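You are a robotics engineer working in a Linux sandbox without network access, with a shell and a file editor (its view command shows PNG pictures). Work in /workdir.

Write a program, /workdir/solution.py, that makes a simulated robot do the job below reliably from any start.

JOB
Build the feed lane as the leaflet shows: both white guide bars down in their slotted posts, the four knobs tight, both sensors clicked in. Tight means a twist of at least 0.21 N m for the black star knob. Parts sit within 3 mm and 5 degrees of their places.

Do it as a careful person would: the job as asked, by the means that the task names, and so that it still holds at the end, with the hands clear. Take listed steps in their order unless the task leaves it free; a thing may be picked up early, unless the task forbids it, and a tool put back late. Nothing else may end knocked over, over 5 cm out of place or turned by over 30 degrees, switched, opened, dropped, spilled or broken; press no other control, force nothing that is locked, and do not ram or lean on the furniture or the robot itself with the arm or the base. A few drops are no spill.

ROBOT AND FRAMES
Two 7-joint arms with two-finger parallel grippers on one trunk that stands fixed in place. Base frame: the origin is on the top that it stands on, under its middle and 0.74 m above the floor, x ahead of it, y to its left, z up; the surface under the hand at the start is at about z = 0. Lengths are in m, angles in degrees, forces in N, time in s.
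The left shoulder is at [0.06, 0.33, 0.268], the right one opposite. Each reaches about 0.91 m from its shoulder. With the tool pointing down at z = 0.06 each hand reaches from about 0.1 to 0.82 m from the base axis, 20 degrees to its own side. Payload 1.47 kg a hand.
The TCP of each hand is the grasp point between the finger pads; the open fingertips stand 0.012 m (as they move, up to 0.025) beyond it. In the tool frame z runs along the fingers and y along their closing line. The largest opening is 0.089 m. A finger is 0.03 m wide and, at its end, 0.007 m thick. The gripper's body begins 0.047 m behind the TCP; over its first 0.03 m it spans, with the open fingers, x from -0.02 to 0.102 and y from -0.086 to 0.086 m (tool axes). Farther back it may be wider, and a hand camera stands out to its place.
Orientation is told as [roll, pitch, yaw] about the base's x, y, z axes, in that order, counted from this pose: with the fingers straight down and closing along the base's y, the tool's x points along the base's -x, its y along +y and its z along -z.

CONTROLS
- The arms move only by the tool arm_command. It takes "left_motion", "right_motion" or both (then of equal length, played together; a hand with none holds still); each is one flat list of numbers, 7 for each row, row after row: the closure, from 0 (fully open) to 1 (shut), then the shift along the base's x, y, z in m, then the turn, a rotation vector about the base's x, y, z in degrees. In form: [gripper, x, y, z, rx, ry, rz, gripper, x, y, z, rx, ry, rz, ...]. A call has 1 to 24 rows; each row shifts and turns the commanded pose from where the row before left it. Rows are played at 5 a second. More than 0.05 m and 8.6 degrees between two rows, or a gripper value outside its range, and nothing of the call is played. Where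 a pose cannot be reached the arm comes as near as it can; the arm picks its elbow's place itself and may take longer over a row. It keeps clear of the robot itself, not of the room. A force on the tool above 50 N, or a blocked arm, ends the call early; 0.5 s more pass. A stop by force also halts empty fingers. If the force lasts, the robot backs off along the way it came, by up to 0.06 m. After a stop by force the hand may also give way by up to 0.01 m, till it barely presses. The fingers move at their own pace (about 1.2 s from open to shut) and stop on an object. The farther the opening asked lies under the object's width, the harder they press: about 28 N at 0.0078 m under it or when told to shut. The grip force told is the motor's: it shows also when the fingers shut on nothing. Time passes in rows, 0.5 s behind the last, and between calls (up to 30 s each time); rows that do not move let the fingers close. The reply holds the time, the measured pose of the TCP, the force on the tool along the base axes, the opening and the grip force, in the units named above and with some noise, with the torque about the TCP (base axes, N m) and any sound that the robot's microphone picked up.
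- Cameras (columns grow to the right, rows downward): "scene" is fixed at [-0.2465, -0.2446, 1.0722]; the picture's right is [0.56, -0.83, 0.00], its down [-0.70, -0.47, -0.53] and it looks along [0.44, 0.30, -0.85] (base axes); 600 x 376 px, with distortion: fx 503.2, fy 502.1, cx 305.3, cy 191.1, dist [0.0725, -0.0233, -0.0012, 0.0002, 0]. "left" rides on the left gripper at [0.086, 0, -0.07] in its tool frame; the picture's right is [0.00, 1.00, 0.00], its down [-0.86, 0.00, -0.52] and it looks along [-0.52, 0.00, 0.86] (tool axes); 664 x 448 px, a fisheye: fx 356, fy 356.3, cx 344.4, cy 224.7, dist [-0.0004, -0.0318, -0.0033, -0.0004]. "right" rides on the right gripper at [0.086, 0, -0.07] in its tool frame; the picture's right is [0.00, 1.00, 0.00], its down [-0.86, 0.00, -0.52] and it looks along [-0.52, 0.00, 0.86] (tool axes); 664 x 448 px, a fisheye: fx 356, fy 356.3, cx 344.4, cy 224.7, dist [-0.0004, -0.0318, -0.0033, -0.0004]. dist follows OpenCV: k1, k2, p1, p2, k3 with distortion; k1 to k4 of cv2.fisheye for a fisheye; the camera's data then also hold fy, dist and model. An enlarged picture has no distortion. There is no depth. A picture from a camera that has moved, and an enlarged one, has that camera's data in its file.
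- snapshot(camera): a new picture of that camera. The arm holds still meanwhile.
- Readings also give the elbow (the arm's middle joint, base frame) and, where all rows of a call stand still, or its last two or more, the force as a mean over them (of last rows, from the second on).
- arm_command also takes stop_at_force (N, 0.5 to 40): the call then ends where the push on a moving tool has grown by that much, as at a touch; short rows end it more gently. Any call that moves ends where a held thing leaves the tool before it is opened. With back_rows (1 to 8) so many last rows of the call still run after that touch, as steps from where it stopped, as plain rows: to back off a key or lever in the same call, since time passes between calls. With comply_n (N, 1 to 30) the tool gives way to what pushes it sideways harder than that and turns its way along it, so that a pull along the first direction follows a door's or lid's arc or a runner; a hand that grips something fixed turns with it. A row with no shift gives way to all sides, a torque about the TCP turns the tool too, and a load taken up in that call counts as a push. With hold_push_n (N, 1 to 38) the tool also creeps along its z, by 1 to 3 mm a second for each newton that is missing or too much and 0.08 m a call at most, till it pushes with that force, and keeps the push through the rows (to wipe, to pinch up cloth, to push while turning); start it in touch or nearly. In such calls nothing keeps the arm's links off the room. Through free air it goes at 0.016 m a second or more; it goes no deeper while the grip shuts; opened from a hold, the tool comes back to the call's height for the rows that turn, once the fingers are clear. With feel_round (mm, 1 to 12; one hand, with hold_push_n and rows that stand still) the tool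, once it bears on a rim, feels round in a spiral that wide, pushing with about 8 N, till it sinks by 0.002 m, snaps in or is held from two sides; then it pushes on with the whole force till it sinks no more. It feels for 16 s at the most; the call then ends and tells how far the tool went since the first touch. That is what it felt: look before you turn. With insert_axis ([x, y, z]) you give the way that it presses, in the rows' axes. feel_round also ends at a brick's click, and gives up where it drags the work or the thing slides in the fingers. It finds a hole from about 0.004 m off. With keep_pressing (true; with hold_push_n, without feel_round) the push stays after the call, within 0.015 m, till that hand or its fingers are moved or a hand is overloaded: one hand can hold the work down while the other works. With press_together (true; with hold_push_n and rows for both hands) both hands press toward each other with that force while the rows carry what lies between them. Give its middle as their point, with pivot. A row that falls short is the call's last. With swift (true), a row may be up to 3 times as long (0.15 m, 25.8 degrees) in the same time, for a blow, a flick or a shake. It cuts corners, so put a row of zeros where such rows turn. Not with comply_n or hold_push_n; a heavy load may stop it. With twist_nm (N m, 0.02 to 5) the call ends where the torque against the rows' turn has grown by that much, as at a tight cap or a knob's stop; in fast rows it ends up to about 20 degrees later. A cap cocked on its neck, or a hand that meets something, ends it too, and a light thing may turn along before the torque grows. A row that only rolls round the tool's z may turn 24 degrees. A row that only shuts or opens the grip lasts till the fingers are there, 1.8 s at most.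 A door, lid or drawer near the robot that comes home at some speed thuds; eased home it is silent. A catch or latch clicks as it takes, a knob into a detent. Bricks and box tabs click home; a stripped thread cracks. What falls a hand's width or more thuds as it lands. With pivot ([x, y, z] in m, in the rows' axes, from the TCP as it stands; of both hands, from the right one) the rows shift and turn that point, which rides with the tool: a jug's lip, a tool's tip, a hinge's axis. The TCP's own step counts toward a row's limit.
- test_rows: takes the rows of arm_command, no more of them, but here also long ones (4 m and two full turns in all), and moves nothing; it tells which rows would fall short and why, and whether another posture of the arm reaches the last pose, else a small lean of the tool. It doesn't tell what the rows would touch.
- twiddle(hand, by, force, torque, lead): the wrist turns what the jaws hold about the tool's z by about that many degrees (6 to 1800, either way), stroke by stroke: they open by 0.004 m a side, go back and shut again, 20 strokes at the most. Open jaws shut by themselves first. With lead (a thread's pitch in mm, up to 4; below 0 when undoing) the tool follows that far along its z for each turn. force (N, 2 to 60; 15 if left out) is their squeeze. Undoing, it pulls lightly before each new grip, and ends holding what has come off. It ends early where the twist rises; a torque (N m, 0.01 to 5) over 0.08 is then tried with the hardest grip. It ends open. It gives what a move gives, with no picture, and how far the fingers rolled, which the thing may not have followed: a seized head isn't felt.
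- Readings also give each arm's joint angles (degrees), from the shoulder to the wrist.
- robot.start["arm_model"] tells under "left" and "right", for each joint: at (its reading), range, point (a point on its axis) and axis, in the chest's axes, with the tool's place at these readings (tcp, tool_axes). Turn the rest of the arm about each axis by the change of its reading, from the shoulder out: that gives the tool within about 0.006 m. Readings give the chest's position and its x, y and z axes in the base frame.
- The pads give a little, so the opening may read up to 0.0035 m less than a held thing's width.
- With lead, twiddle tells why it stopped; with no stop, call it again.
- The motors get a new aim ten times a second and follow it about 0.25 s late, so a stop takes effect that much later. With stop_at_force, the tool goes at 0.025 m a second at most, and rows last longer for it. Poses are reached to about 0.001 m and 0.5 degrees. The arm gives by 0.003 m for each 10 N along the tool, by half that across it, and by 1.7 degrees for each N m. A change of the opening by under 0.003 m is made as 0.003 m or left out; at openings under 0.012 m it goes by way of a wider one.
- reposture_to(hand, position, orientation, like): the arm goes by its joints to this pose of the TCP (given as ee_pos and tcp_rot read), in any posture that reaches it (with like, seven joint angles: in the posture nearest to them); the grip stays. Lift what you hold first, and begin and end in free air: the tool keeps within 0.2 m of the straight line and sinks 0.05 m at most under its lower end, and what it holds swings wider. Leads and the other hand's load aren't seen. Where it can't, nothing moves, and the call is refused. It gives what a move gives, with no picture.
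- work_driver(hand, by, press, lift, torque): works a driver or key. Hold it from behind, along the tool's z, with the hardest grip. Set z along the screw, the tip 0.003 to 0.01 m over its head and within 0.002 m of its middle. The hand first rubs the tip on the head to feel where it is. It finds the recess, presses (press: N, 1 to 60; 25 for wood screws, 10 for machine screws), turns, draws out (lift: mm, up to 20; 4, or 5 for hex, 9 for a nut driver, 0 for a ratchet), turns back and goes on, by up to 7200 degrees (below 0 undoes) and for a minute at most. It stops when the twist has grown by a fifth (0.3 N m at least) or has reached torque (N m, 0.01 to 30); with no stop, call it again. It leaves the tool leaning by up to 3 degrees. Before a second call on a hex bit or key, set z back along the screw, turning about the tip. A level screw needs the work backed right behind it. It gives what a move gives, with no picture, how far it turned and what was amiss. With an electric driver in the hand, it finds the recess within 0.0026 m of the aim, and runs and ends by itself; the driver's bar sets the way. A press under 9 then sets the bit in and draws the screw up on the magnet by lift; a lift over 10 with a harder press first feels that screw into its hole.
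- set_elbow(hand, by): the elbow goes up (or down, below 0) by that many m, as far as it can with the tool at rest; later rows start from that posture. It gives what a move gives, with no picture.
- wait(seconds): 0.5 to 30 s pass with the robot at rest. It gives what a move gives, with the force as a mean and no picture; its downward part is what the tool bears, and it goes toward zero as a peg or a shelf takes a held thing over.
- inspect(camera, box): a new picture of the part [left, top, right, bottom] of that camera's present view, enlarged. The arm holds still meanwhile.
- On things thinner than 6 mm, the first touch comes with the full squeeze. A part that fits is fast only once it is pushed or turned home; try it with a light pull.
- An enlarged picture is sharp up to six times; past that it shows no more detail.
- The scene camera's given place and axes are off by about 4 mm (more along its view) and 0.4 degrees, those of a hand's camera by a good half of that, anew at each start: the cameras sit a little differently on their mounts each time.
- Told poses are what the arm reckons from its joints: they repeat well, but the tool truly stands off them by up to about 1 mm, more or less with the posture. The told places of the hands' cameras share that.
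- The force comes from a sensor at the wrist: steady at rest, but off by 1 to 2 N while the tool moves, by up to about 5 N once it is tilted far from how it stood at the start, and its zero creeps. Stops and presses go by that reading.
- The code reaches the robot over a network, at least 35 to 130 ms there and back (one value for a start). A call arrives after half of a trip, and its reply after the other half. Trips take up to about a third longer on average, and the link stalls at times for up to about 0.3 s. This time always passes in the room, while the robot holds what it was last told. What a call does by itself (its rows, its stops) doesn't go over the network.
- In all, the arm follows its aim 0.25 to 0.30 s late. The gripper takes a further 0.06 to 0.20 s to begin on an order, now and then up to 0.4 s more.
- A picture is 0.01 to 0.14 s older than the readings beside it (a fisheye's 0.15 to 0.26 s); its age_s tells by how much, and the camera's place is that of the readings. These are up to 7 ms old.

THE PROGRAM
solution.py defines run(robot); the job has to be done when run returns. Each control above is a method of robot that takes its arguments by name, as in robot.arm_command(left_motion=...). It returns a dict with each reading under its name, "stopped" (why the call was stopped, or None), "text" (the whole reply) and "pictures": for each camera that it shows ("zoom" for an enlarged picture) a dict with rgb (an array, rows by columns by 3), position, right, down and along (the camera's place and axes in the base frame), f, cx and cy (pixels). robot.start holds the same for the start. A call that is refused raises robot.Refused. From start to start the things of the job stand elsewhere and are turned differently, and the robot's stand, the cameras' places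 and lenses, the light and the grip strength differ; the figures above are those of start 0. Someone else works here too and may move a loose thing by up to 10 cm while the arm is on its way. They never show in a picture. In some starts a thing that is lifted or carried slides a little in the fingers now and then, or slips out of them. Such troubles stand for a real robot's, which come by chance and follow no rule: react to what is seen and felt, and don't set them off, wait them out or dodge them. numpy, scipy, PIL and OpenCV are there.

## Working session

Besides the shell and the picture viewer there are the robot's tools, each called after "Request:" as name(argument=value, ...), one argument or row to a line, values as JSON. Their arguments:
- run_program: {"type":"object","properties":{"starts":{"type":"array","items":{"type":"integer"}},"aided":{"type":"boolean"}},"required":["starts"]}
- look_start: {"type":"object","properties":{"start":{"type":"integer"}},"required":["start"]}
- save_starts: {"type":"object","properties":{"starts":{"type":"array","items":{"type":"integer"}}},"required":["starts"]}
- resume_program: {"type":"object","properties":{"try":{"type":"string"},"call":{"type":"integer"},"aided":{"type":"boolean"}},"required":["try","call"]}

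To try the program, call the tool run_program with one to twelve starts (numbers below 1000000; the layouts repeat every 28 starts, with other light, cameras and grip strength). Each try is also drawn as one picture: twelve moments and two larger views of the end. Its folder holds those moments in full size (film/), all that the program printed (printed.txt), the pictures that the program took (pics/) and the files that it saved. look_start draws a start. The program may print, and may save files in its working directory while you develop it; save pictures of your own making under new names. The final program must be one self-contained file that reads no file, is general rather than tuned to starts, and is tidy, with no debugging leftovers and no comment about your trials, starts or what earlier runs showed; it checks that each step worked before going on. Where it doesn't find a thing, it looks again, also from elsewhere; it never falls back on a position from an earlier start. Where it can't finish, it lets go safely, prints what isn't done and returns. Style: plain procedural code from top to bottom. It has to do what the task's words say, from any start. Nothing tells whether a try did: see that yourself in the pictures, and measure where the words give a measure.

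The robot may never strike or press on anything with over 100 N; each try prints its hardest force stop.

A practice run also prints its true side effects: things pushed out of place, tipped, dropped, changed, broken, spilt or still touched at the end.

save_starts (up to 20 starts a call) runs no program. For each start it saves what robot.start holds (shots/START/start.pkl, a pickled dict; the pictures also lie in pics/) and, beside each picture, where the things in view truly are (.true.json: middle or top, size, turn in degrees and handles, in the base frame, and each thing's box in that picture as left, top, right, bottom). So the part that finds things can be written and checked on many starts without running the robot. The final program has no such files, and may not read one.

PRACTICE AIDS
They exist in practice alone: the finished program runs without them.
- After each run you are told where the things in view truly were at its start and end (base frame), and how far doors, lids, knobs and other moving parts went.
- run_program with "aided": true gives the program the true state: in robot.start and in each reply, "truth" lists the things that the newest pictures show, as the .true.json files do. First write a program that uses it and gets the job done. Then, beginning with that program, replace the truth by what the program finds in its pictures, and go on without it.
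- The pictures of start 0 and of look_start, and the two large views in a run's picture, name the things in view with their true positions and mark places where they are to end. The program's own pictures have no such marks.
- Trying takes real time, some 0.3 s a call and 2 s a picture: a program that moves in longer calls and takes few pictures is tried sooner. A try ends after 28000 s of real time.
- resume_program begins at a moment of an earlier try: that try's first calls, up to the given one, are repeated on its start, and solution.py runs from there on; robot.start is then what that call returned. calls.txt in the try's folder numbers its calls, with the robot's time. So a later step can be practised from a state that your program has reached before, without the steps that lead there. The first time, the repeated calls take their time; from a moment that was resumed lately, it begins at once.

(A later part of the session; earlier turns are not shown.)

```bash
cd /workdir && ls && cat build.sh && wc -l src/* && cat src/a_geom.py src/b_arm.py
```

```text
__pycache__
armfit.py
bak
build.sh
dbg.py
dev.py
devp.py
e1.py
e10.py
e11.py
e12.py
e13.py
e14.py
e2.py
e3.py
e4.py
e5.py
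e6.py
e7.py
e8.py
e9.py
ed.py
explib.py
iktest.py
kin0.py
kv.py
layouts
lib.py
lib_old.py
mastm.py
mont.py
mounts.pkl
o1.txt
o2.txt
offl.py
p1.py
p2.py
p3.py
p4.py
p5.py
p6.py
p7.py
p8.py
p9.py
pics
pl.sh
plate_fit.pkl
ra.pkl
rb.pkl
rc.pkl
rd.pkl
rs.py
runs
self16.pkl
shots
solution.py
src
start0
t1.py
t10.py
t11.py
t12.py
t13.py
t14.py
t15.py
t16.py
t17.py
t18.py
t19.py
t2.py
t20.py
t21.py
t22.py
t23.py
t24.py
t25.py
t26.py
t27.py
t28.py
t29.py
t3.py
t30.py
t31.py
t32.py
t33.py
t34.py
t35.py
t36.py
t37.py
t38.py
t39.py
t4.py
t40.py
t41.py
t42.py
t43.py
t44.py
t45.py
t46.py
t47.py
t48.py
t5.py
t6.py
t7.py
t8.py
t9.py
t_col.py
t_self.py
tri.py
truths.py
#!/bin/bash
# build.sh            dev build        build.sh RUN CALL [extra.py]   resume build       build.sh final
cd /workdir
cat src/[a-z]_*.py dbg.py > lib.py
if [ "$1" == final ]; then cat src/[a-z]_*.py | grep -v '  # dbg$' > solution.py
elif [ -n "$2" ]; then (cat lib.py; echo "CALL = $2"; echo "STATE = '$(cat runs/$1/state_$2.b64)'"; [ -n "$3" ] && cat $3) > solution.py
else (cat lib.py; [ -n "$1" ] && cat $1) > solution.py; fi
python3 -m py_compile solution.py
    70 src/a_geom.py
   201 src/b_arm.py
   288 src/c_move.py
   120 src/d_models.py
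   163 src/e_see.py
   244 src/f_find.py
   182 src/g_parts.py
   393 src/h_plan.py
   528 src/i_work.py
  2189 total
"""Builds the feed lane: finds the plate and the parts with the hand cameras, then fits
strips, stop block, posts, guide bars, bridges, knobs and sensors in the leaflet's order."""
from contextlib import suppress
from itertools import product
from types import SimpleNamespace

import cv2
import numpy as np
from scipy.optimize import least_squares
from scipy.spatial.transform import Rotation

HANDS = ("left", "right")
cell = SimpleNamespace()        # the robot, its last reply and all that is known about the bench
inv, norm = np.linalg.inv, np.linalg.norm


# ------------------------------------------------------------------ poses (4 x 4 matrices)

def pose(shift=(0, 0, 0), turn=(0, 0, 0)):
    """A pose from a shift (m) and a rotation vector (degrees)."""
    T = np.eye(4)
    T[:3, :3] = Rotation.from_rotvec(turn, degrees=True).as_matrix()
    T[:3, 3] = shift
    return T


def flat(x=0.0, y=0.0, z=0.0, yaw=0.0):
    return pose((x, y, z), (0, 0, yaw))


def yaw_of(T):
    return np.degrees(np.arctan2(T[1, 0], T[0, 0]))


def carry(T, points):
    return np.asarray(points) @ T[:3, :3].T + T[:3, 3]


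def turn_between(A, B):
    """The rotation vector (base axes, degrees) that turns A into B."""
    return Rotation.from_matrix(B[:3, :3] @ A[:3, :3].T).as_rotvec(degrees=True)


def apart(A, B):
    return norm(B[:3, 3] - A[:3, 3]), norm(turn_between(A, B))


def nudged(T, shift=(0, 0, 0), turn=(0, 0, 0)):
    """T shifted along, and turned on the spot about, the base axes."""
    N = pose(turn=turn) @ T
    N[:3, 3] = T[:3, 3] + shift
    return N


def raised(T, height):
    return nudged(T, (0, 0, height))


def between(A, B, step, angle):
    """Poses on the straight way from A (left out) to B."""
    shift, turn = B[:3, 3] - A[:3, 3], turn_between(A, B)
    n = int(max(1, np.ceil(norm(shift) / step), np.ceil(norm(turn) / angle)))
    return [nudged(A, shift * k / n, turn * k / n) for k in range(1, n + 1)]


def unit(v):
    return v / np.maximum(norm(v, axis=-1, keepdims=True), 1e-12)


DOWN = pose(turn=(0, 180, 0))   # the tool at orientation [0, 0, 0]


# ------------------------------------------------------------------ the robot's shape

# Capsules (link, end, end, radius) with all joints at zero; x, inward, z from the shoulder.
ARM_CAPSULES = [
    (0, (0, 0, -0.218), (0, 0, -0.2), 0.074),
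    (0, (0, 0, -0.265), (0, 0, -0.11), 0.06),
    (0, (0, 0, -0.11), (0, 0, 0), 0.05),
    (2, (0, 0.03, 0), (0, 0.076, 0), 0.048),
    (2, (0, 0.076, 0), (0, 0.076, 0.105), 0.048),
    (2, (0, 0.076, 0.105), (0, 0, 0.11), 0.047),
    (2, (0, 0, 0.11), (0, 0, 0.19), 0.046),
    (3, (0, 0, 0.19), (0.025, 0.028, 0.27), 0.045),
    (3, (0.0525, 0.028, 0.293), (0.0525, -0.03, 0.293), 0.044),
    (4, (0.0525, -0.075, 0.293), (-0.025, -0.072, 0.375), 0.042),
    (4, (-0.025, -0.072, 0.375), (-0.025, 0, 0.38), 0.042),
    (4, (-0.025, 0, 0.38), (-0.025, 0, 0.48), 0.041),
    (5, (-0.025, 0, 0.48), (-0.025, -0.06, 0.56), 0.034),
    (5, (-0.025, -0.06, 0.59), (-0.025, -0.055, 0.6355), 0.036),
    (6, (-0.025, 0, 0.6355), (-0.101, 0, 0.66), 0.041),
    (6, (-0.101, 0, 0.645), (-0.101, 0, 0.725), 0.040)]
# The camera mast between the arms, in the base frame.
MAST_CAPSULES = [((0, 0, 0), (0, 0, 0.02), 0.054), ((0, 0, 0.05), (0, 0, 0.08), 0.036),
                 *(((0.02, y, 0.102), (0.064, y, 0.102), 0.012) for y in (-0.017, 0, 0.017)),
                 ((-0.085, 0, 0.105), (0, 0, 0.102), 0.033), ((0, 0, 0.12), (-0.16, 0, 0.73), 0.022),
                 ((-0.16, 0, 0.73), (-0.16, 0, 0.85), 0.022), ((-0.13, -0.04, 0.84), (-0.13, 0.04, 0.84), 0.055)]
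# The gripper's housing and camera as spheres (x, y, z, radius) in the tool frame.
HOUSING = np.array([(0, 0, -0.128, 0.041), (0, 0.016, -0.097, 0.035), (0, -0.016, -0.097, 0.035),
                    (0, -0.033, -0.067, 0.023), (0, -0.011, -0.067, 0.023), (0, 0.011, -0.067, 0.023),
                    (0, 0.033, -0.067, 0.023), (-0.038, 0, -0.105, 0.025), (0.06, 0, -0.105, 0.013),
                    (0.089, 0, -0.077, 0.021)])
FULL_GAP, KNUCKLE = 0.0888, 0.016
PAIRS_APART = {0: 4, 2: 5, 3: 6, 4: 7}      # link: the first later link that can meet it


def beads(a, b, radius):
    points = np.linspace(a, b, int(np.ceil(norm(np.subtract(a, b)) / (0.8 * radius))) + 1)
    return np.c_[points, np.full(len(points), radius)]


def tip_reach(gap):
    """How far the fingertips stand beyond the TCP; the fingers swing on 55 mm links."""
    return np.sqrt(0.055 ** 2 - (gap / 2 - 0.009) ** 2) - 0.0302


def finger_spheres(gap):
    tip = tip_reach(gap)
    rows = [(x, r, back, r) for back, r, xs in ((0.0035, 0.0035, (-0.012, -0.004, 0.004, 0.012)),
                                                (0.011, 0.0066, (-0.009, 0, 0.009)),
                                                (0.019, 0.007, (-0.009, 0, 0.009)),
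                                                (0.031, 0.0095, (-0.007, 0.007)),
                                                (0.045, 0.013, (-0.004, 0.004))) for x in xs]
    rows += [(0, 0.024, 0.062, KNUCKLE), (0, 0.024, 0.083, KNUCKLE)]
    return np.array([(x, side * (gap / 2 + out), tip - back, r) for x, out, back, r in rows for side in (-1, 1)])


def build_arm(hand):
    """Joint axes, tool and body spheres of one arm, with all joints turned back to zero."""
    told = cell.robot.start["arm_model"][hand]
    chest = np.array(cell.robot.start["chest position"])
    T, points, axes = np.eye(4), [], []
    for point, axis, angle in zip(told["point"] + chest, unit(np.array(told["axis"])), told["at"]):
        points.append(carry(T, point))
        axes.append(T[:3, :3] @ axis)
        T = T @ pose(point, -angle * axis) @ pose(-point)
    tool = pose(told["tcp"] + chest)
    tool[:3, :3] = Rotation.from_matrix(np.array(told["tool_axes"]).T).as_matrix()
    mirror = np.array([1, -np.sign(points[0][1]), 1])
    groups = [(link, beads(points[0] + mirror * a, points[0] + mirror * b, r)) for link, a, b, r in ARM_CAPSULES]
    return SimpleNamespace(points=np.array(points), axes=np.array(axes), tool=T @ tool,
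                           limits=np.array(told["range"], float), spheres=np.vstack([s for _, s in groups]),
                           links=np.concatenate([[link] * len(s) for link, s in groups]))


def link_poses(hand, Q):
    """How each link has moved from its zero place, for postures Q (n x 7, degrees)."""
    arm, a = cell.arms[hand], np.radians(Q)[..., None, None]
    K = np.cross(np.eye(3), arm.axes[:, None])
    steps = np.tile(np.eye(4), (len(Q), 8, 1, 1))
    R = np.eye(3) + np.sin(a) * K + (1 - np.cos(a)) * (K @ K)
    steps[:, 1:, :3, :3] = R
    steps[:, 1:, :3, 3] = arm.points - (R @ arm.points[..., None])[..., 0]
    for k in range(2, 8):
        steps[:, k] = steps[:, k - 1] @ steps[:, k]
    return steps


def tool_poses(hand, Q):
    return link_poses(hand, np.atleast_2d(Q))[:, 7] @ cell.arms[hand].tool


def step_toward(hand, Q, T, damping):
    """One least-norm step of postures Q toward tool pose T, and the error before it."""
    arm, links = cell.arms[hand], link_poses(hand, Q)
    tool = links[:, 7] @ arm.tool
    axes = (links[:, :7, :3, :3] @ arm.axes[..., None])[..., 0]
    points = (links[:, :7, :3, :3] @ arm.points[..., None])[..., 0] + links[:, :7, :3, 3]
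    J = np.concatenate([np.cross(axes, tool[:, None, :3, 3] - points), 0.3 * axes], axis=2)
    error = np.c_[T[:3, 3] - tool[:, :3, 3],
                  0.3 * Rotation.from_matrix(T[:3, :3] @ tool[:, :3, :3].transpose(0, 2, 1)).as_rotvec()]
    pull = np.linalg.solve(J.transpose(0, 2, 1) @ J + damping ** 2 * np.eye(6), error[..., None])
    step = np.degrees((J @ pull)[..., 0])
    return step / np.maximum(1, np.abs(step).max(axis=1, keepdims=True) / 25), norm(error, axis=1)


def postures_for(hand, T, count):
    """Postures that reach tool pose T: from the present one and from scattered ones."""
    arm = cell.arms[hand]
    low, high = arm.limits[:, 0] + 5, arm.limits[:, 1] - 5
    reach = T[:3, 3] - arm.points[0]
    facing = np.degrees(np.arctan2(reach[1], reach[0])) * arm.axes[0, 2]
    Q = np.array([facing, -10, 0, 115, 0, 70, 0]) + cell.rng.normal(size=(count, 7)) * (35, 30, 35, 25, 25, 25, 90)
    Q[count // 2:] = cell.rng.uniform((-175, -100, -175, 60, -175, -60, -175), (175, 60, 175, 175, 175, 120, 175),
                                      (count - count // 2, 7))
    Q[0] = joints(hand)
    for damping in [0.05] * 16 + [0.01] * 14:
        step, error = step_toward(hand, Q, T, damping)
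        Q += step
        Q[:, ::2] = (Q[:, ::2] + 180) % 360 - 180
        Q[:, 1::2] = np.clip(Q[:, 1::2], low[1::2], high[1::2])
    return Q[(error < 5e-4) & (Q >= low).all(axis=1) & (Q <= high).all(axis=1) & (Q[:, 3] > 30)]


def follow(hand, Q, poses):
    """The postures that the arm takes along straight moves through the poses (steps x n x 7),
    and for which of the starting postures Q that goes smoothly."""
    limits = cell.arms[hand].limits
    way, smooth = [Q], np.ones(len(Q), bool)
    for A, B in zip(poses, poses[1:]):
        for T in between(A, B, 0.012, 6):
            before = Q
            for _ in range(2):
                step, error = step_toward(hand, Q, T, 0.004)
                Q = Q + step
            smooth &= (error < 0.002) & (np.abs(Q - before).max(axis=1) < 14) & (Q[:, 3] > 29)
            smooth &= ((Q > limits[:, 0] + 3) & (Q < limits[:, 1] - 3)).all(axis=1)
            way.append(Q)
    return np.array(way), smooth


def hand_spheres(gap, load=None):
    """The gripper, and what it holds, as spheres in the tool frame."""
    return np.vstack([HOUSING, finger_spheres(gap)] + ([] if load is None else [load]))


def guarded(gripper):
    """The gripper's radii as the robot's guard against touching itself takes them: with thicker knuckles."""
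    return gripper[:, 3] + 0.01 * (gripper[:, 3] == KNUCKLE)


def body_spheres(hand, Q, gripper):
    """Middles (n x spheres x 3), radii and link numbers of the whole arm in postures Q."""
    arm, links = cell.arms[hand], link_poses(hand, Q)
    local = np.vstack([arm.spheres[:, :3], carry(arm.tool, gripper[:, :3])])
    owner = np.r_[arm.links, np.full(len(gripper), 7)]
    middles = np.empty((len(Q), len(local), 3))
    for k in np.unique(owner):
        middles[:, owner == k] = local[owner == k] @ links[:, k, :3, :3].transpose(0, 2, 1) + links[:, k, None, :3, 3]
    return middles, np.r_[arm.spheres[:, 3], gripper[:, 3]], owner


def present_spheres(hand, loaded=True):
    gripper = present_gripper(hand) if loaded else hand_spheres(finger_gap(hand))
    middles, radii, owner = body_spheres(hand, joints(hand)[None], gripper)
    return np.c_[middles[0], radii], owner


def sphere_gap(A, ra, B, rb):
    squared = (A ** 2).sum(-1)[..., :, None] + (B ** 2).sum(-1)[..., None, :] - 2 * A @ np.swapaxes(B, -1, -2)
    return (np.sqrt(np.maximum(squared, 0)) - ra[:, None] - rb).min(axis=(-1, -2))


def box_gaps(points, boxes):
    """Signed distance from each point to the nearest of the boxes, each a (pose, half sizes)."""
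    gaps = np.full(points.shape[:-1], 1.0)
    for T, half in boxes:
        near = np.abs(points[..., 2] - T[2, 3]) < np.abs(T[2, :3]) @ half + 0.12
        if near.any():
            d = np.abs((points[near] - T[:3, 3]) @ T[:3, :3]) - half
            gaps[near] = np.minimum(gaps[near], norm(np.maximum(d, 0), axis=-1) + np.minimum(d.max(axis=-1), 0))
    return gaps


def room_gaps(points, boxes):
    """Distance to the walls, the bench top and the boxes."""
    return np.minimum.reduce([cell.wall_x - points[..., 0], points[..., 1] - cell.wall_y, points[..., 2],
                              box_gaps(points, boxes)])


def clearances(hand, Q, gripper, boxes, others):
    """Room to spare in postures Q: of the links and of the hand to the surroundings, and of both
    to the robot itself. `others` are the spheres of the mast and the other arm."""
    middles, radii, owner = body_spheres(hand, Q, gripper)
    free = room_gaps(middles, boxes) - radii
    moving, radii = owner > 0, np.r_[radii[owner < 7], guarded(gripper)]
    own = [sphere_gap(middles[:, moving], radii[moving], others[:, :3], others[:, 3])]
    for link, later in PAIRS_APART.items():
        own.append(sphere_gap(middles[:, owner == link], radii[owner == link],
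                              middles[:, owner >= later], radii[owner >= later]))
    return free[:, moving & (owner < 7)].min(axis=1), free[:, owner == 7].min(axis=1), np.min(own, axis=0)
```

```bash
cd /workdir && cat src/c_move.py src/d_models.py
```

```text
# ------------------------------------------------------------------ moving

LINK_ROOM, SELF_ROOM, TRAVEL_ROOM = 0.018, 0.012, 0.02
# For each joint: the range in which the arm works easily, and how many degrees outside it count as one unit of cost.
EASY = np.array([(-130, 130, 15), (-55, 55, 12), (-90, 90, 60), (35, 162, 6), (-80, 80, 30), (20, 120, 12), (-160, 160, 10)])
PARKINGS = np.array([(0, -20, 0, 105, 0, 95, 0), (-45, -20, 0, 105, 0, 95, 0), (-85, -20, 0, 105, 0, 95, 0),
                     (0, -25, 0, 60, 0, 100, 0), (20, -20, -20, 40, 0, 60, 0), (60, -18, -60, 35, 0, 30, 0),
                     (90, -40, 0, 45, 0, 45, 0), (100, 15, 70, 40, 0, 45, 0), (160, 25, 0, 50, 0, 60, 0)], float)


class Trouble(Exception):
    """A step did not go as planned."""


class Refusal(Trouble):
    """A move could not be made, but nothing was touched."""


class Impasse(Exception):
    """The job cannot go on."""


def other(hand):
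    return HANDS[hand == "left"]


def joints(hand):
    return np.array(cell.reply[hand + "_joint angles"], float)


def tcp(hand):
    T = pose(cell.reply[hand + "_ee_pos"])
    T[:3, :3] = Rotation.from_euler("xyz", cell.reply[hand + "_tcp_rot"], degrees=True).as_matrix() @ DOWN[:3, :3]
    return T


def finger_gap(hand):
    return cell.reply[hand + "_finger_gap"]


def force(hand):
    return np.array(cell.reply.get(hand + "_mean force", cell.reply[hand + "_wrist_force"]), float)


def torque(hand):
    return np.array(cell.reply[hand + "_torque"], float)


def call(control, **arguments):
    """Runs a control that gives readings, and tells why it was stopped, if it was."""
    try:
        cell.reply = getattr(cell.robot, control)(**arguments)
    except cell.robot.Refused as refusal:
        raise Refusal(f"{control} was refused: {refusal}") from None
    cell.heard += cell.reply.get("heard", "")
    return cell.reply["stopped"]


def rows_through(hand, poses, step, angle):
    rows, A = [], cell.aim[hand]
    for B in poses:
        for T in between(A, B, step, angle):
            rows.append([cell.closure[hand], *(T[:3, 3] - A[:3, 3]), *turn_between(A, T)])
            A = T
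    return rows


def play(hand, rows, **options):
    """Plays rows, keeps track of the commanded pose, and tells why they were stopped, if they were."""
    for first in range(0, len(rows), 24):
        batch, aim = np.array(rows[first:first + 24]), cell.aim[hand]
        stopped = call("arm_command", **{hand + "_motion": batch.ravel().tolist()}, **options)
        for row in batch:
            aim = nudged(aim, row[1:4], row[4:])
        now = tcp(hand)
        trust = 0.75 if not stopped and apart(aim, now)[0] < 0.0015 and "hold_push_n" not in options else 0
        cell.aim[hand] = nudged(now, trust * (aim[:3, 3] - now[:3, 3]), trust * turn_between(now, aim))
        if stopped:
            return stopped
    return None


def still(hand, count=1):
    return [[cell.closure[hand], 0, 0, 0, 0, 0, 0]] * count


def glide(hand, *poses, step=0.03, slack=0.006):
    """Straight moves through free air."""
    stopped = play(hand, rows_through(hand, poses, step, 8) + still(hand))
    if stopped or apart(tcp(hand), poses[-1])[0] > slack:
        log("SHORT", joints(hand), (tcp(hand) - poses[-1])[:3, 3] * 1000, force(hand), extras())  # dbg
        raise Trouble(stopped or "the arm fell short of its aim")


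def set_gap(hand, gap):
    cell.closure[hand] = float(np.clip(1 - gap / FULL_GAP, 0, 1))
    play(hand, still(hand))


def other_spheres(hand, movable=False):
    """The mast and the other arm; of an arm that may yet make way, only its column."""
    spheres, owner = present_spheres(other(hand))
    spheres[:, 3] += 0.005
    return np.vstack([cell.mast, spheres[owner == 0] if movable else spheres])


def awkwardness(Q):
    return (np.maximum(np.maximum(EASY[:, 0] - Q, Q - EASY[:, 1]), 0) / EASY[:, 2]).sum(axis=-1)


def ways_along(hand, Q, move, others, slack=0.0):
    """The clear ways (n x steps x 7) through a move's poses that begin at postures Q, and the cost of each."""
    gripper = hand_spheres(move.gap)
    ways, smooth = follow(hand, Q, move.poses)
    ways = ways[:, smooth].transpose(1, 0, 2)
    if not len(ways):
        return ways, np.zeros(0)
    links, _, own = (c.reshape(len(ways), -1).min(axis=1)
                     for c in clearances(hand, ways.reshape(-1, 7), gripper, move.boxes, others))
    cost = awkwardness(ways).max(axis=1) + 40 * np.maximum(0.06 - links, 0) + 12 * np.maximum(1 - own / 0.045, 0) ** 2
    clear = (links > LINK_ROOM - slack) & (own > SELF_ROOM - slack / 2)
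    return ways[clear], cost[clear]


def plan_route(hand, move, near=None):
    """The best postures for a move: straight stretches through its poses with the fingers at its gap,
    clear of its boxes. None if there are none."""
    gripper, others = hand_spheres(move.gap), other_spheres(hand, movable=True)
    middles = np.array([carry(T, gripper[:, :3]) for T in move.poses])
    if (room_gaps(middles, move.boxes) - gripper[:, 3]).min() < 0.0005 or wrist_reach(hand, move).max() > 0.72:
        return None
    Q = postures_for(hand, move.poses[0], 48)
    if len(Q):
        links, _, own = clearances(hand, Q, gripper, move.boxes, others)
        Q = Q[(links > LINK_ROOM) & (own > SELF_ROOM)]
    ways, costs = ways_along(hand, Q, move, others) if len(Q) else ((), ())
    if not len(ways):
        return None
    effort = np.abs(ways[:, 0] - (joints(hand) if near is None else near)) @ (1, 1, 1, 1, 1.5, 1, 0.3) / 150
    best = np.argmin(costs + effort + np.abs(ways[:, 0, [2, 4]]).sum(axis=1) / 150)
    return SimpleNamespace(hand=hand, move=move, way=ways[best], cost=costs[best])


def wrist_reach(hand, move):
    return norm([carry(T, (0, 0, -0.247)) - cell.arms[hand].points[0] for T in move.poses], axis=1)


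def joint_line(a, b):
    return np.linspace(a, b, int(np.abs((b - a) * (1, 1, 1, 1, 0.7, 0.7, 0.5)).max() / 2.5) + 2)


def plan_travel(hand, goal, detour):
    """A clear way by the joints to posture `goal`: straight, else by two trees that grow together."""
    start, gripper, boxes, others = joints(hand), present_gripper(hand), travel_boxes(), other_spheres(hand)
    ends = np.array([start, goal])
    at_ends = np.array(clearances(hand, ends, gripper, boxes, others)) - 0.003
    wanted = np.array([[LINK_ROOM + 0.008], [TRAVEL_ROOM], [SELF_ROOM + 0.017]])
    if at_ends[2, 1] < 0:
        raise Refusal("the robot is in its own way")
    slant = np.degrees(np.arccos(np.clip(-tool_poses(hand, ends)[:, 2, 2], -1, 1))).max()
    most_slant = slant + 50 if cell.held[hand] else 181

    def clear(Q):
        from_ends = np.abs(Q[:, None] - ends).max(axis=2)
        needed = np.minimum(wanted, (at_ends[:, None] + 0.001 * from_ends).min(axis=2))
        upright = -tool_poses(hand, Q)[:, 2, 2] > np.cos(np.radians(min(most_slant, 180))) - 1e-6
        return (np.array(clearances(hand, Q, gripper, boxes, others)) >= needed).all(axis=0) & upright

    def grow(tree, target):
        nearest = min(range(len(tree)), key=lambda k: norm((tree[k][0] - target)[:6]))
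        line = joint_line(tree[nearest][0], target)
        good = int(np.cumprod(clear(line)).sum())
        if good == len(line) or good > 4:
            tree.append((line[-1] if good == len(line) else line[good - 3], nearest))
        return good == len(line)

    def branch(tree):
        k, way = len(tree) - 1, []
        while k is not None:
            way.append(tree[k][0])
            k = tree[k][1]
        return way

    trees, limits = ([(start, None)], [(goal, None)]), cell.arms[hand].limits - (-6, 6)
    limits[3, 0] = 32
    for _ in range(40 if detour else 1):
        corners = [np.clip((start + goal) / 2 + cell.rng.normal(size=7) * 25, *limits.T)] * detour + [goal]
        if all(clear(joint_line(a, b)).all() for a, b in zip([start] + corners, corners)):
            return corners
    for attempt in range(700):
        a, b = trees[attempt % 2], trees[1 - attempt % 2]
        sample = start + cell.rng.uniform() * (goal - start) + cell.rng.normal(size=7) * min(12 + attempt / 3, 70)
        size = len(a)
        grow(a, np.clip(sample, *limits.T))
        if len(a) > size and grow(b, a[-1][0]):
            way = branch(trees[0])[::-1] + branch(trees[1])[1:]
            break
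    else:
        raise Refusal("no clear way for the arm")
    for _ in range(2):
        points = np.vstack([way[0]] + [np.linspace(p, q, 5)[1:] for p, q in zip(way, way[1:])])
        k, way = 0, [points[0]]
        while k < len(points) - 1:
            k = next(j for j in range(len(points) - 1, k, -1)
                     if j == k + 1 or clear(joint_line(points[k], points[j])).all())
            way.append(points[k])
        way.reverse()
    return way[1:]


def reposture(hand, posture):
    T = tool_poses(hand, posture)[0]
    angles = Rotation.from_matrix(T[:3, :3] @ DOWN[:3, :3].T).as_euler("xyz", degrees=True)
    stopped = call("reposture_to", hand=hand, position=T[:3, 3].tolist(), orientation=angles.tolist(),
                   like=posture.tolist())
    cell.aim[hand] = tcp(hand) if stopped else T
    if stopped:
        raise Trouble(stopped)


def go_by_joints(hand, corners, stride):
    """Follows a planned way in short legs, for as long as the arm keeps to it."""
    for corner in corners:
        start = joints(hand)
        legs = int(np.abs((corner - start) * (1, 1, 1, 1, 0.7, 0.7, 0.35)).max() / stride) + 1
        for posture in np.linspace(start, corner, legs + 1)[1:]:
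            before = joints(hand)  # dbg
            try:
                reposture(hand, posture)
            except Refusal:
                log("REFUSED", hand, joints(hand), posture, joints(other(hand)))  # dbg
                return
            if posture_error(hand, posture) > 0.04:
                log("STRAYED", hand, before, posture, joints(hand), posture_error(hand, posture))  # dbg
                return


def travel(hand, goal, good_enough):
    """Takes the tool to where a posture has it, until the posture that the arm ends in is good enough.
    Where the robot does not follow the plan, it goes by other ways and in shorter legs."""
    for attempt in range(5):
        go_by_joints(hand, plan_travel(hand, goal, detour=attempt > 1), 25 if attempt else 50)
        distance, angle = apart(tcp(hand), tool_poses(hand, goal)[0])
        if distance < 0.005 and angle < 3 and good_enough():
            return
        log("again", hand, goal, joints(hand), distance, angle)  # dbg
    raise Refusal("the arm did not take the planned posture")


def posture_error(hand, posture):
    """How far any part of the arm is from where that posture would have it."""
    middles = body_spheres(hand, np.array([joints(hand), posture]), HOUSING)[0]
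    return norm(middles[0] - middles[1], axis=1).max()


def make_way(hand, way, sight):
    """Parks the other arm if it stands near the postures that this one is about to take, or in its sight."""
    idle, gripper = other(hand), present_gripper(hand)
    middles, radii, owner = body_spheres(hand, np.vstack([joint_line(joints(hand), way[0])[::3], way[::2]]), gripper)
    swept, radii = middles[:, owner > 0].reshape(-1, 3), np.tile(radii[owner > 0], len(middles))
    swept, radii = np.vstack([swept, sight[:, :3]]), np.r_[radii, sight[:, 3] - 0.04]
    Q = np.vstack([joints(idle), PARKINGS])
    Q[:, 6] = Q[0, 6]
    parked, sizes, owner = body_spheres(idle, Q, present_gripper(idle))
    room = np.array([sphere_gap(p[owner > 0], sizes[owner > 0], swept, radii) for p in parked])
    cost = np.abs(Q - Q[0]).sum(axis=1) / 200 - 100 * np.minimum(room, 0.06)
    spare = np.min(clearances(idle, Q[1:], present_gripper(idle), travel_boxes(), other_spheres(idle)), axis=0)
    for posture in [Q[k] for k in np.argsort(cost) if cost[k] < cost[0] and spare[k - 1] > 0.028][:3]:
        with suppress(Refusal):
            travel(idle, posture, lambda: posture_error(idle, posture) < 0.08)
            return


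def go_to(route, sight=np.zeros((0, 4))):
    """Brings the arm to the beginning of a route, in a posture from which it can follow it."""
    hand = route.hand
    cell.trying = hand, route.move.tool
    if not cell.held[hand] and finger_gap(hand) > route.move.gap + 0.003:
        set_gap(hand, route.move.gap)
    make_way(hand, route.way, sight)
    travel(hand, route.way[0], lambda: len(ways_along(hand, joints(hand)[None], route.move, other_spheres(hand), 0.006)[0]))
    rows = rows_through(hand, route.move.poses[1:], 0.12, 45)
    verdict = rows and cell.robot.test_rows(**{hand + "_motion": np.ravel(rows).tolist()})["text"]
    if verdict and "fall short" in verdict:
        log("TEST", joints(hand), route.move.tool[:3, 3], verdict)  # dbg
        raise Trouble("the arm cannot make the planned move")


# ------------------------------------------------------------------ the things' shapes

def rectangle(x, y, half_x, half_y):
    return np.array([(-1, -1), (1, -1), (1, 1), (-1, 1)]) * (half_x, half_y) + (x, y)


def circle(x, y, radius, lobes=0.0):
    angles = np.linspace(0, 2 * np.pi, 36, endpoint=False)
    return (radius + lobes * np.cos(6 * angles))[:, None] * np.c_[np.cos(angles), np.sin(angles)] + (x, y)


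def edge(a, b):
    """Samples along an edge: place, step to the next sample, and a normal that stays zero
    for an edge which is seen from every side."""
    count = int(norm(np.subtract(b, a)) / 0.00203) + 1
    step = np.subtract(b, a) / count
    return np.c_[a + (np.arange(count)[:, None] + 0.5) * step, np.tile(step, (count, 1)), np.zeros((count, 3))]


def rim(outline, z):
    return np.vstack([edge((*a, z), (*b, z)) for a, b in zip(outline, np.roll(outline, -1, axis=0))])


def uprights(outline, low, high):
    return np.vstack([edge((*corner, low), (*corner, high)) for corner in outline])


def flanks(x, y, radius, low, high):
    """The two lines that outline a cylinder; they are moved out to its sides for each view."""
    lines = [edge((x, y, low), (x, y, high)) for _ in range(2)]
    lines[0][:, 6], lines[1][:, 6] = radius, -radius
    return np.vstack(lines)


def prism(outline, low, high):
    """A convex solid as planes (normal, offset), slightly shrunk so as not to hide its own edges."""
    normals = unit((np.roll(outline, -1, axis=0) - outline) @ [[0, -1], [1, 0]])
    planes = np.c_[normals, np.zeros(len(outline)), (normals * outline).sum(axis=1)]
    return np.vstack([planes, (0, 0, 1, high), (0, 0, -1, -low)]) - (0, 0, 0, 0.0001)


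def cuboid(half):
    outline = rectangle(0, 0, *half[:2])
    return [rim(outline, half[2]), rim(outline, -half[2]), uprights(outline, -half[2], half[2])], \
           [prism(outline, -half[2], half[2])]


def shape(half, colour, edges, solids, rests=None, falls=(), spins=None):
    """`rests` are the poses in which it lies about, `falls` those in which it may also land; a round thing
    has `spins`, the turns about its z that are worth trying."""
    edges = np.vstack(edges)
    return SimpleNamespace(half=np.array(half), colour=colour, edges=edges, solids=solids, spins=spins,
                           rests=rests or [flat(z=half[2])], falls=list(falls), span=norm(edges[:, :3], axis=1).max() + 0.015)


def lying(height, turn):
    return pose((0, 0, height), turn)


PLATE_TOP, POCKET_FLOOR, BAR_TOP, STUD_TOP = 0.016, 0.011, 0.114, 0.145
CORNERS = rectangle(0, 0, 1, 1)
STUDS = CORNERS * (0.052, 0.166)


def plate_shape():
    outlines = [rectangle(*c, 0.0178, 0.0208) for c in CORNERS * (0.052, 0.159)]
    outlines += [rectangle(x, 0, 0.0098, 0.1208) for x in (-0.02, 0.02)]
    outlines += [rectangle(0, -0.165, 0.0278, 0.0118), rectangle(0, 0, 0.0819, 0.1999)]
    edges = [rim(o, PLATE_TOP) for o in outlines] + [rim(circle(*c, 0.0047), 0.0189) for c in CORNERS * (0.073, 0.191)]
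    for c in STUDS:
        edges += [rim(circle(*c, 0.003), STUD_TOP), flanks(*c, 0.004, 0.127, STUD_TOP - 0.001)]
    solids = [prism(circle(*c, 0.0039)[::3], 0, STUD_TOP - 0.001) for c in STUDS] + [prism(outlines[-1], 0, PLATE_TOP)]
    return shape((0.082, 0.2, PLATE_TOP), "dark", edges, solids, rests=[flat()])


def post_shape(side=0.0132, back=0.0075):
    outline = np.array([(-0.02, -0.017), (0.02, -0.017), (0.02, -side), (back, -side), (back, side), (0.02, side),
                        (0.02, 0.017), (-0.02, 0.017)])
    edges = [rim(o, z) for o in (outline, circle(-0.007, 0, 0.0048)) for z in (-0.0525, 0.0525)]
    walls = [rectangle((back - 0.02) / 2, 0, (back + 0.02) / 2, 0.017)]
    walls += [rectangle(0, s * (0.017 + side) / 2, 0.02, (0.017 - side) / 2) for s in (-1, 1)]
    return shape((0.02, 0.017, 0.0525), "light", edges + [uprights(outline, -0.0525, 0.0525)],
                 [prism(o, -0.0525, 0.0525) for o in walls],
                 falls=[lying(0.02, (0, 90, 0)), lying(0.02, (0, -90, 0)), lying(0.017, (90, 0, 0))])


def knob_shape(hub=0.0103):
    edges = [rim(circle(0, 0, 0.01385, 0.0008), 0.012), rim(circle(0, 0, 0.005)[::6], 0.012)]
    edges += [rim(circle(0, 0, 0.0157, 0.0008), z) for z in (0.0098, -0.0027)] + [flanks(0, 0, 0.0162, -0.0027, 0.0098)]
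    edges += [rim(circle(0, 0, r), -0.012) for r in (hub, 0.0045)] + [flanks(0, 0, hub, -0.012, -0.005)]
    solids = [prism(circle(0, 0, 0.0162)[::6], -0.0027, 0.0098), prism(circle(0, 0, 0.0146)[::6], -0.0027, 0.012),
              prism(circle(0, 0, hub)[::2], -0.012, 0)]
    return shape((0.0155, 0.0155, 0.012), "dark", edges, solids, spins=(0, 20, 40),
                 falls=[lying(0.014, (90, 0, 0)), lying(0.0143, (65, 0, 0)), lying(0.012, (180, 0, 0))])


def sensor_shape():
    steps = ((0.009, -0.0262, -0.003), (0.013, -0.003, 0.002), (0.0105, 0.002, 0.0262))
    edges = [e for r, low, high in steps[1:]        # the stem mirrors its surroundings and shows no true edges
             for e in (rim(circle(0, 0, r), low), rim(circle(0, 0, r), high), flanks(0, 0, r, low, high))]
    return shape((0.013, 0.013, 0.027), "orange", edges, [prism(circle(0, 0, r)[::2], low, high) for r, low, high in steps],
                 rests=[flat(z=0.027), lying(0.013, (0, 90, 0))], spins=(0,))


def box_shape(half, colour, holes=(), falls=()):
    """A box, with holes (x, y, radius) that go through it from the top."""
    edges, solids = cuboid(half)
    return shape(half, colour, edges + [rim(circle(*h), z) for h in holes for z in (-half[2], half[2])], solids, falls=falls)


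PLATE = plate_shape()
LEAFLET = box_shape((0.07, 0.222, 0.158), None)
FINGER = box_shape((0.017, 0.007, 0.031), None)
SHAPES = {"plate": PLATE, "post": post_shape(), "knob": knob_shape(), "sensor": sensor_shape(),
          "strip": box_shape((0.12, 0.009, 0.008), "green"), "bar": box_shape((0.1495, 0.0108, 0.049), "light"),
          "block": box_shape((0.0108, 0.0268, 0.0273), "red", falls=[lying(0.011, (0, 90, 0))]),
          "bridge": box_shape((0.022, 0.07, 0.006), "blue", [(0, -0.052, 0.0048), (0, 0.052, 0.0048), (0, 0, 0.0096)]),
          "holder": box_shape((0.046, 0.019, 0.0145), "grey", [(-0.025, 0, 0.01), (0.025, 0, 0.01)])}
```

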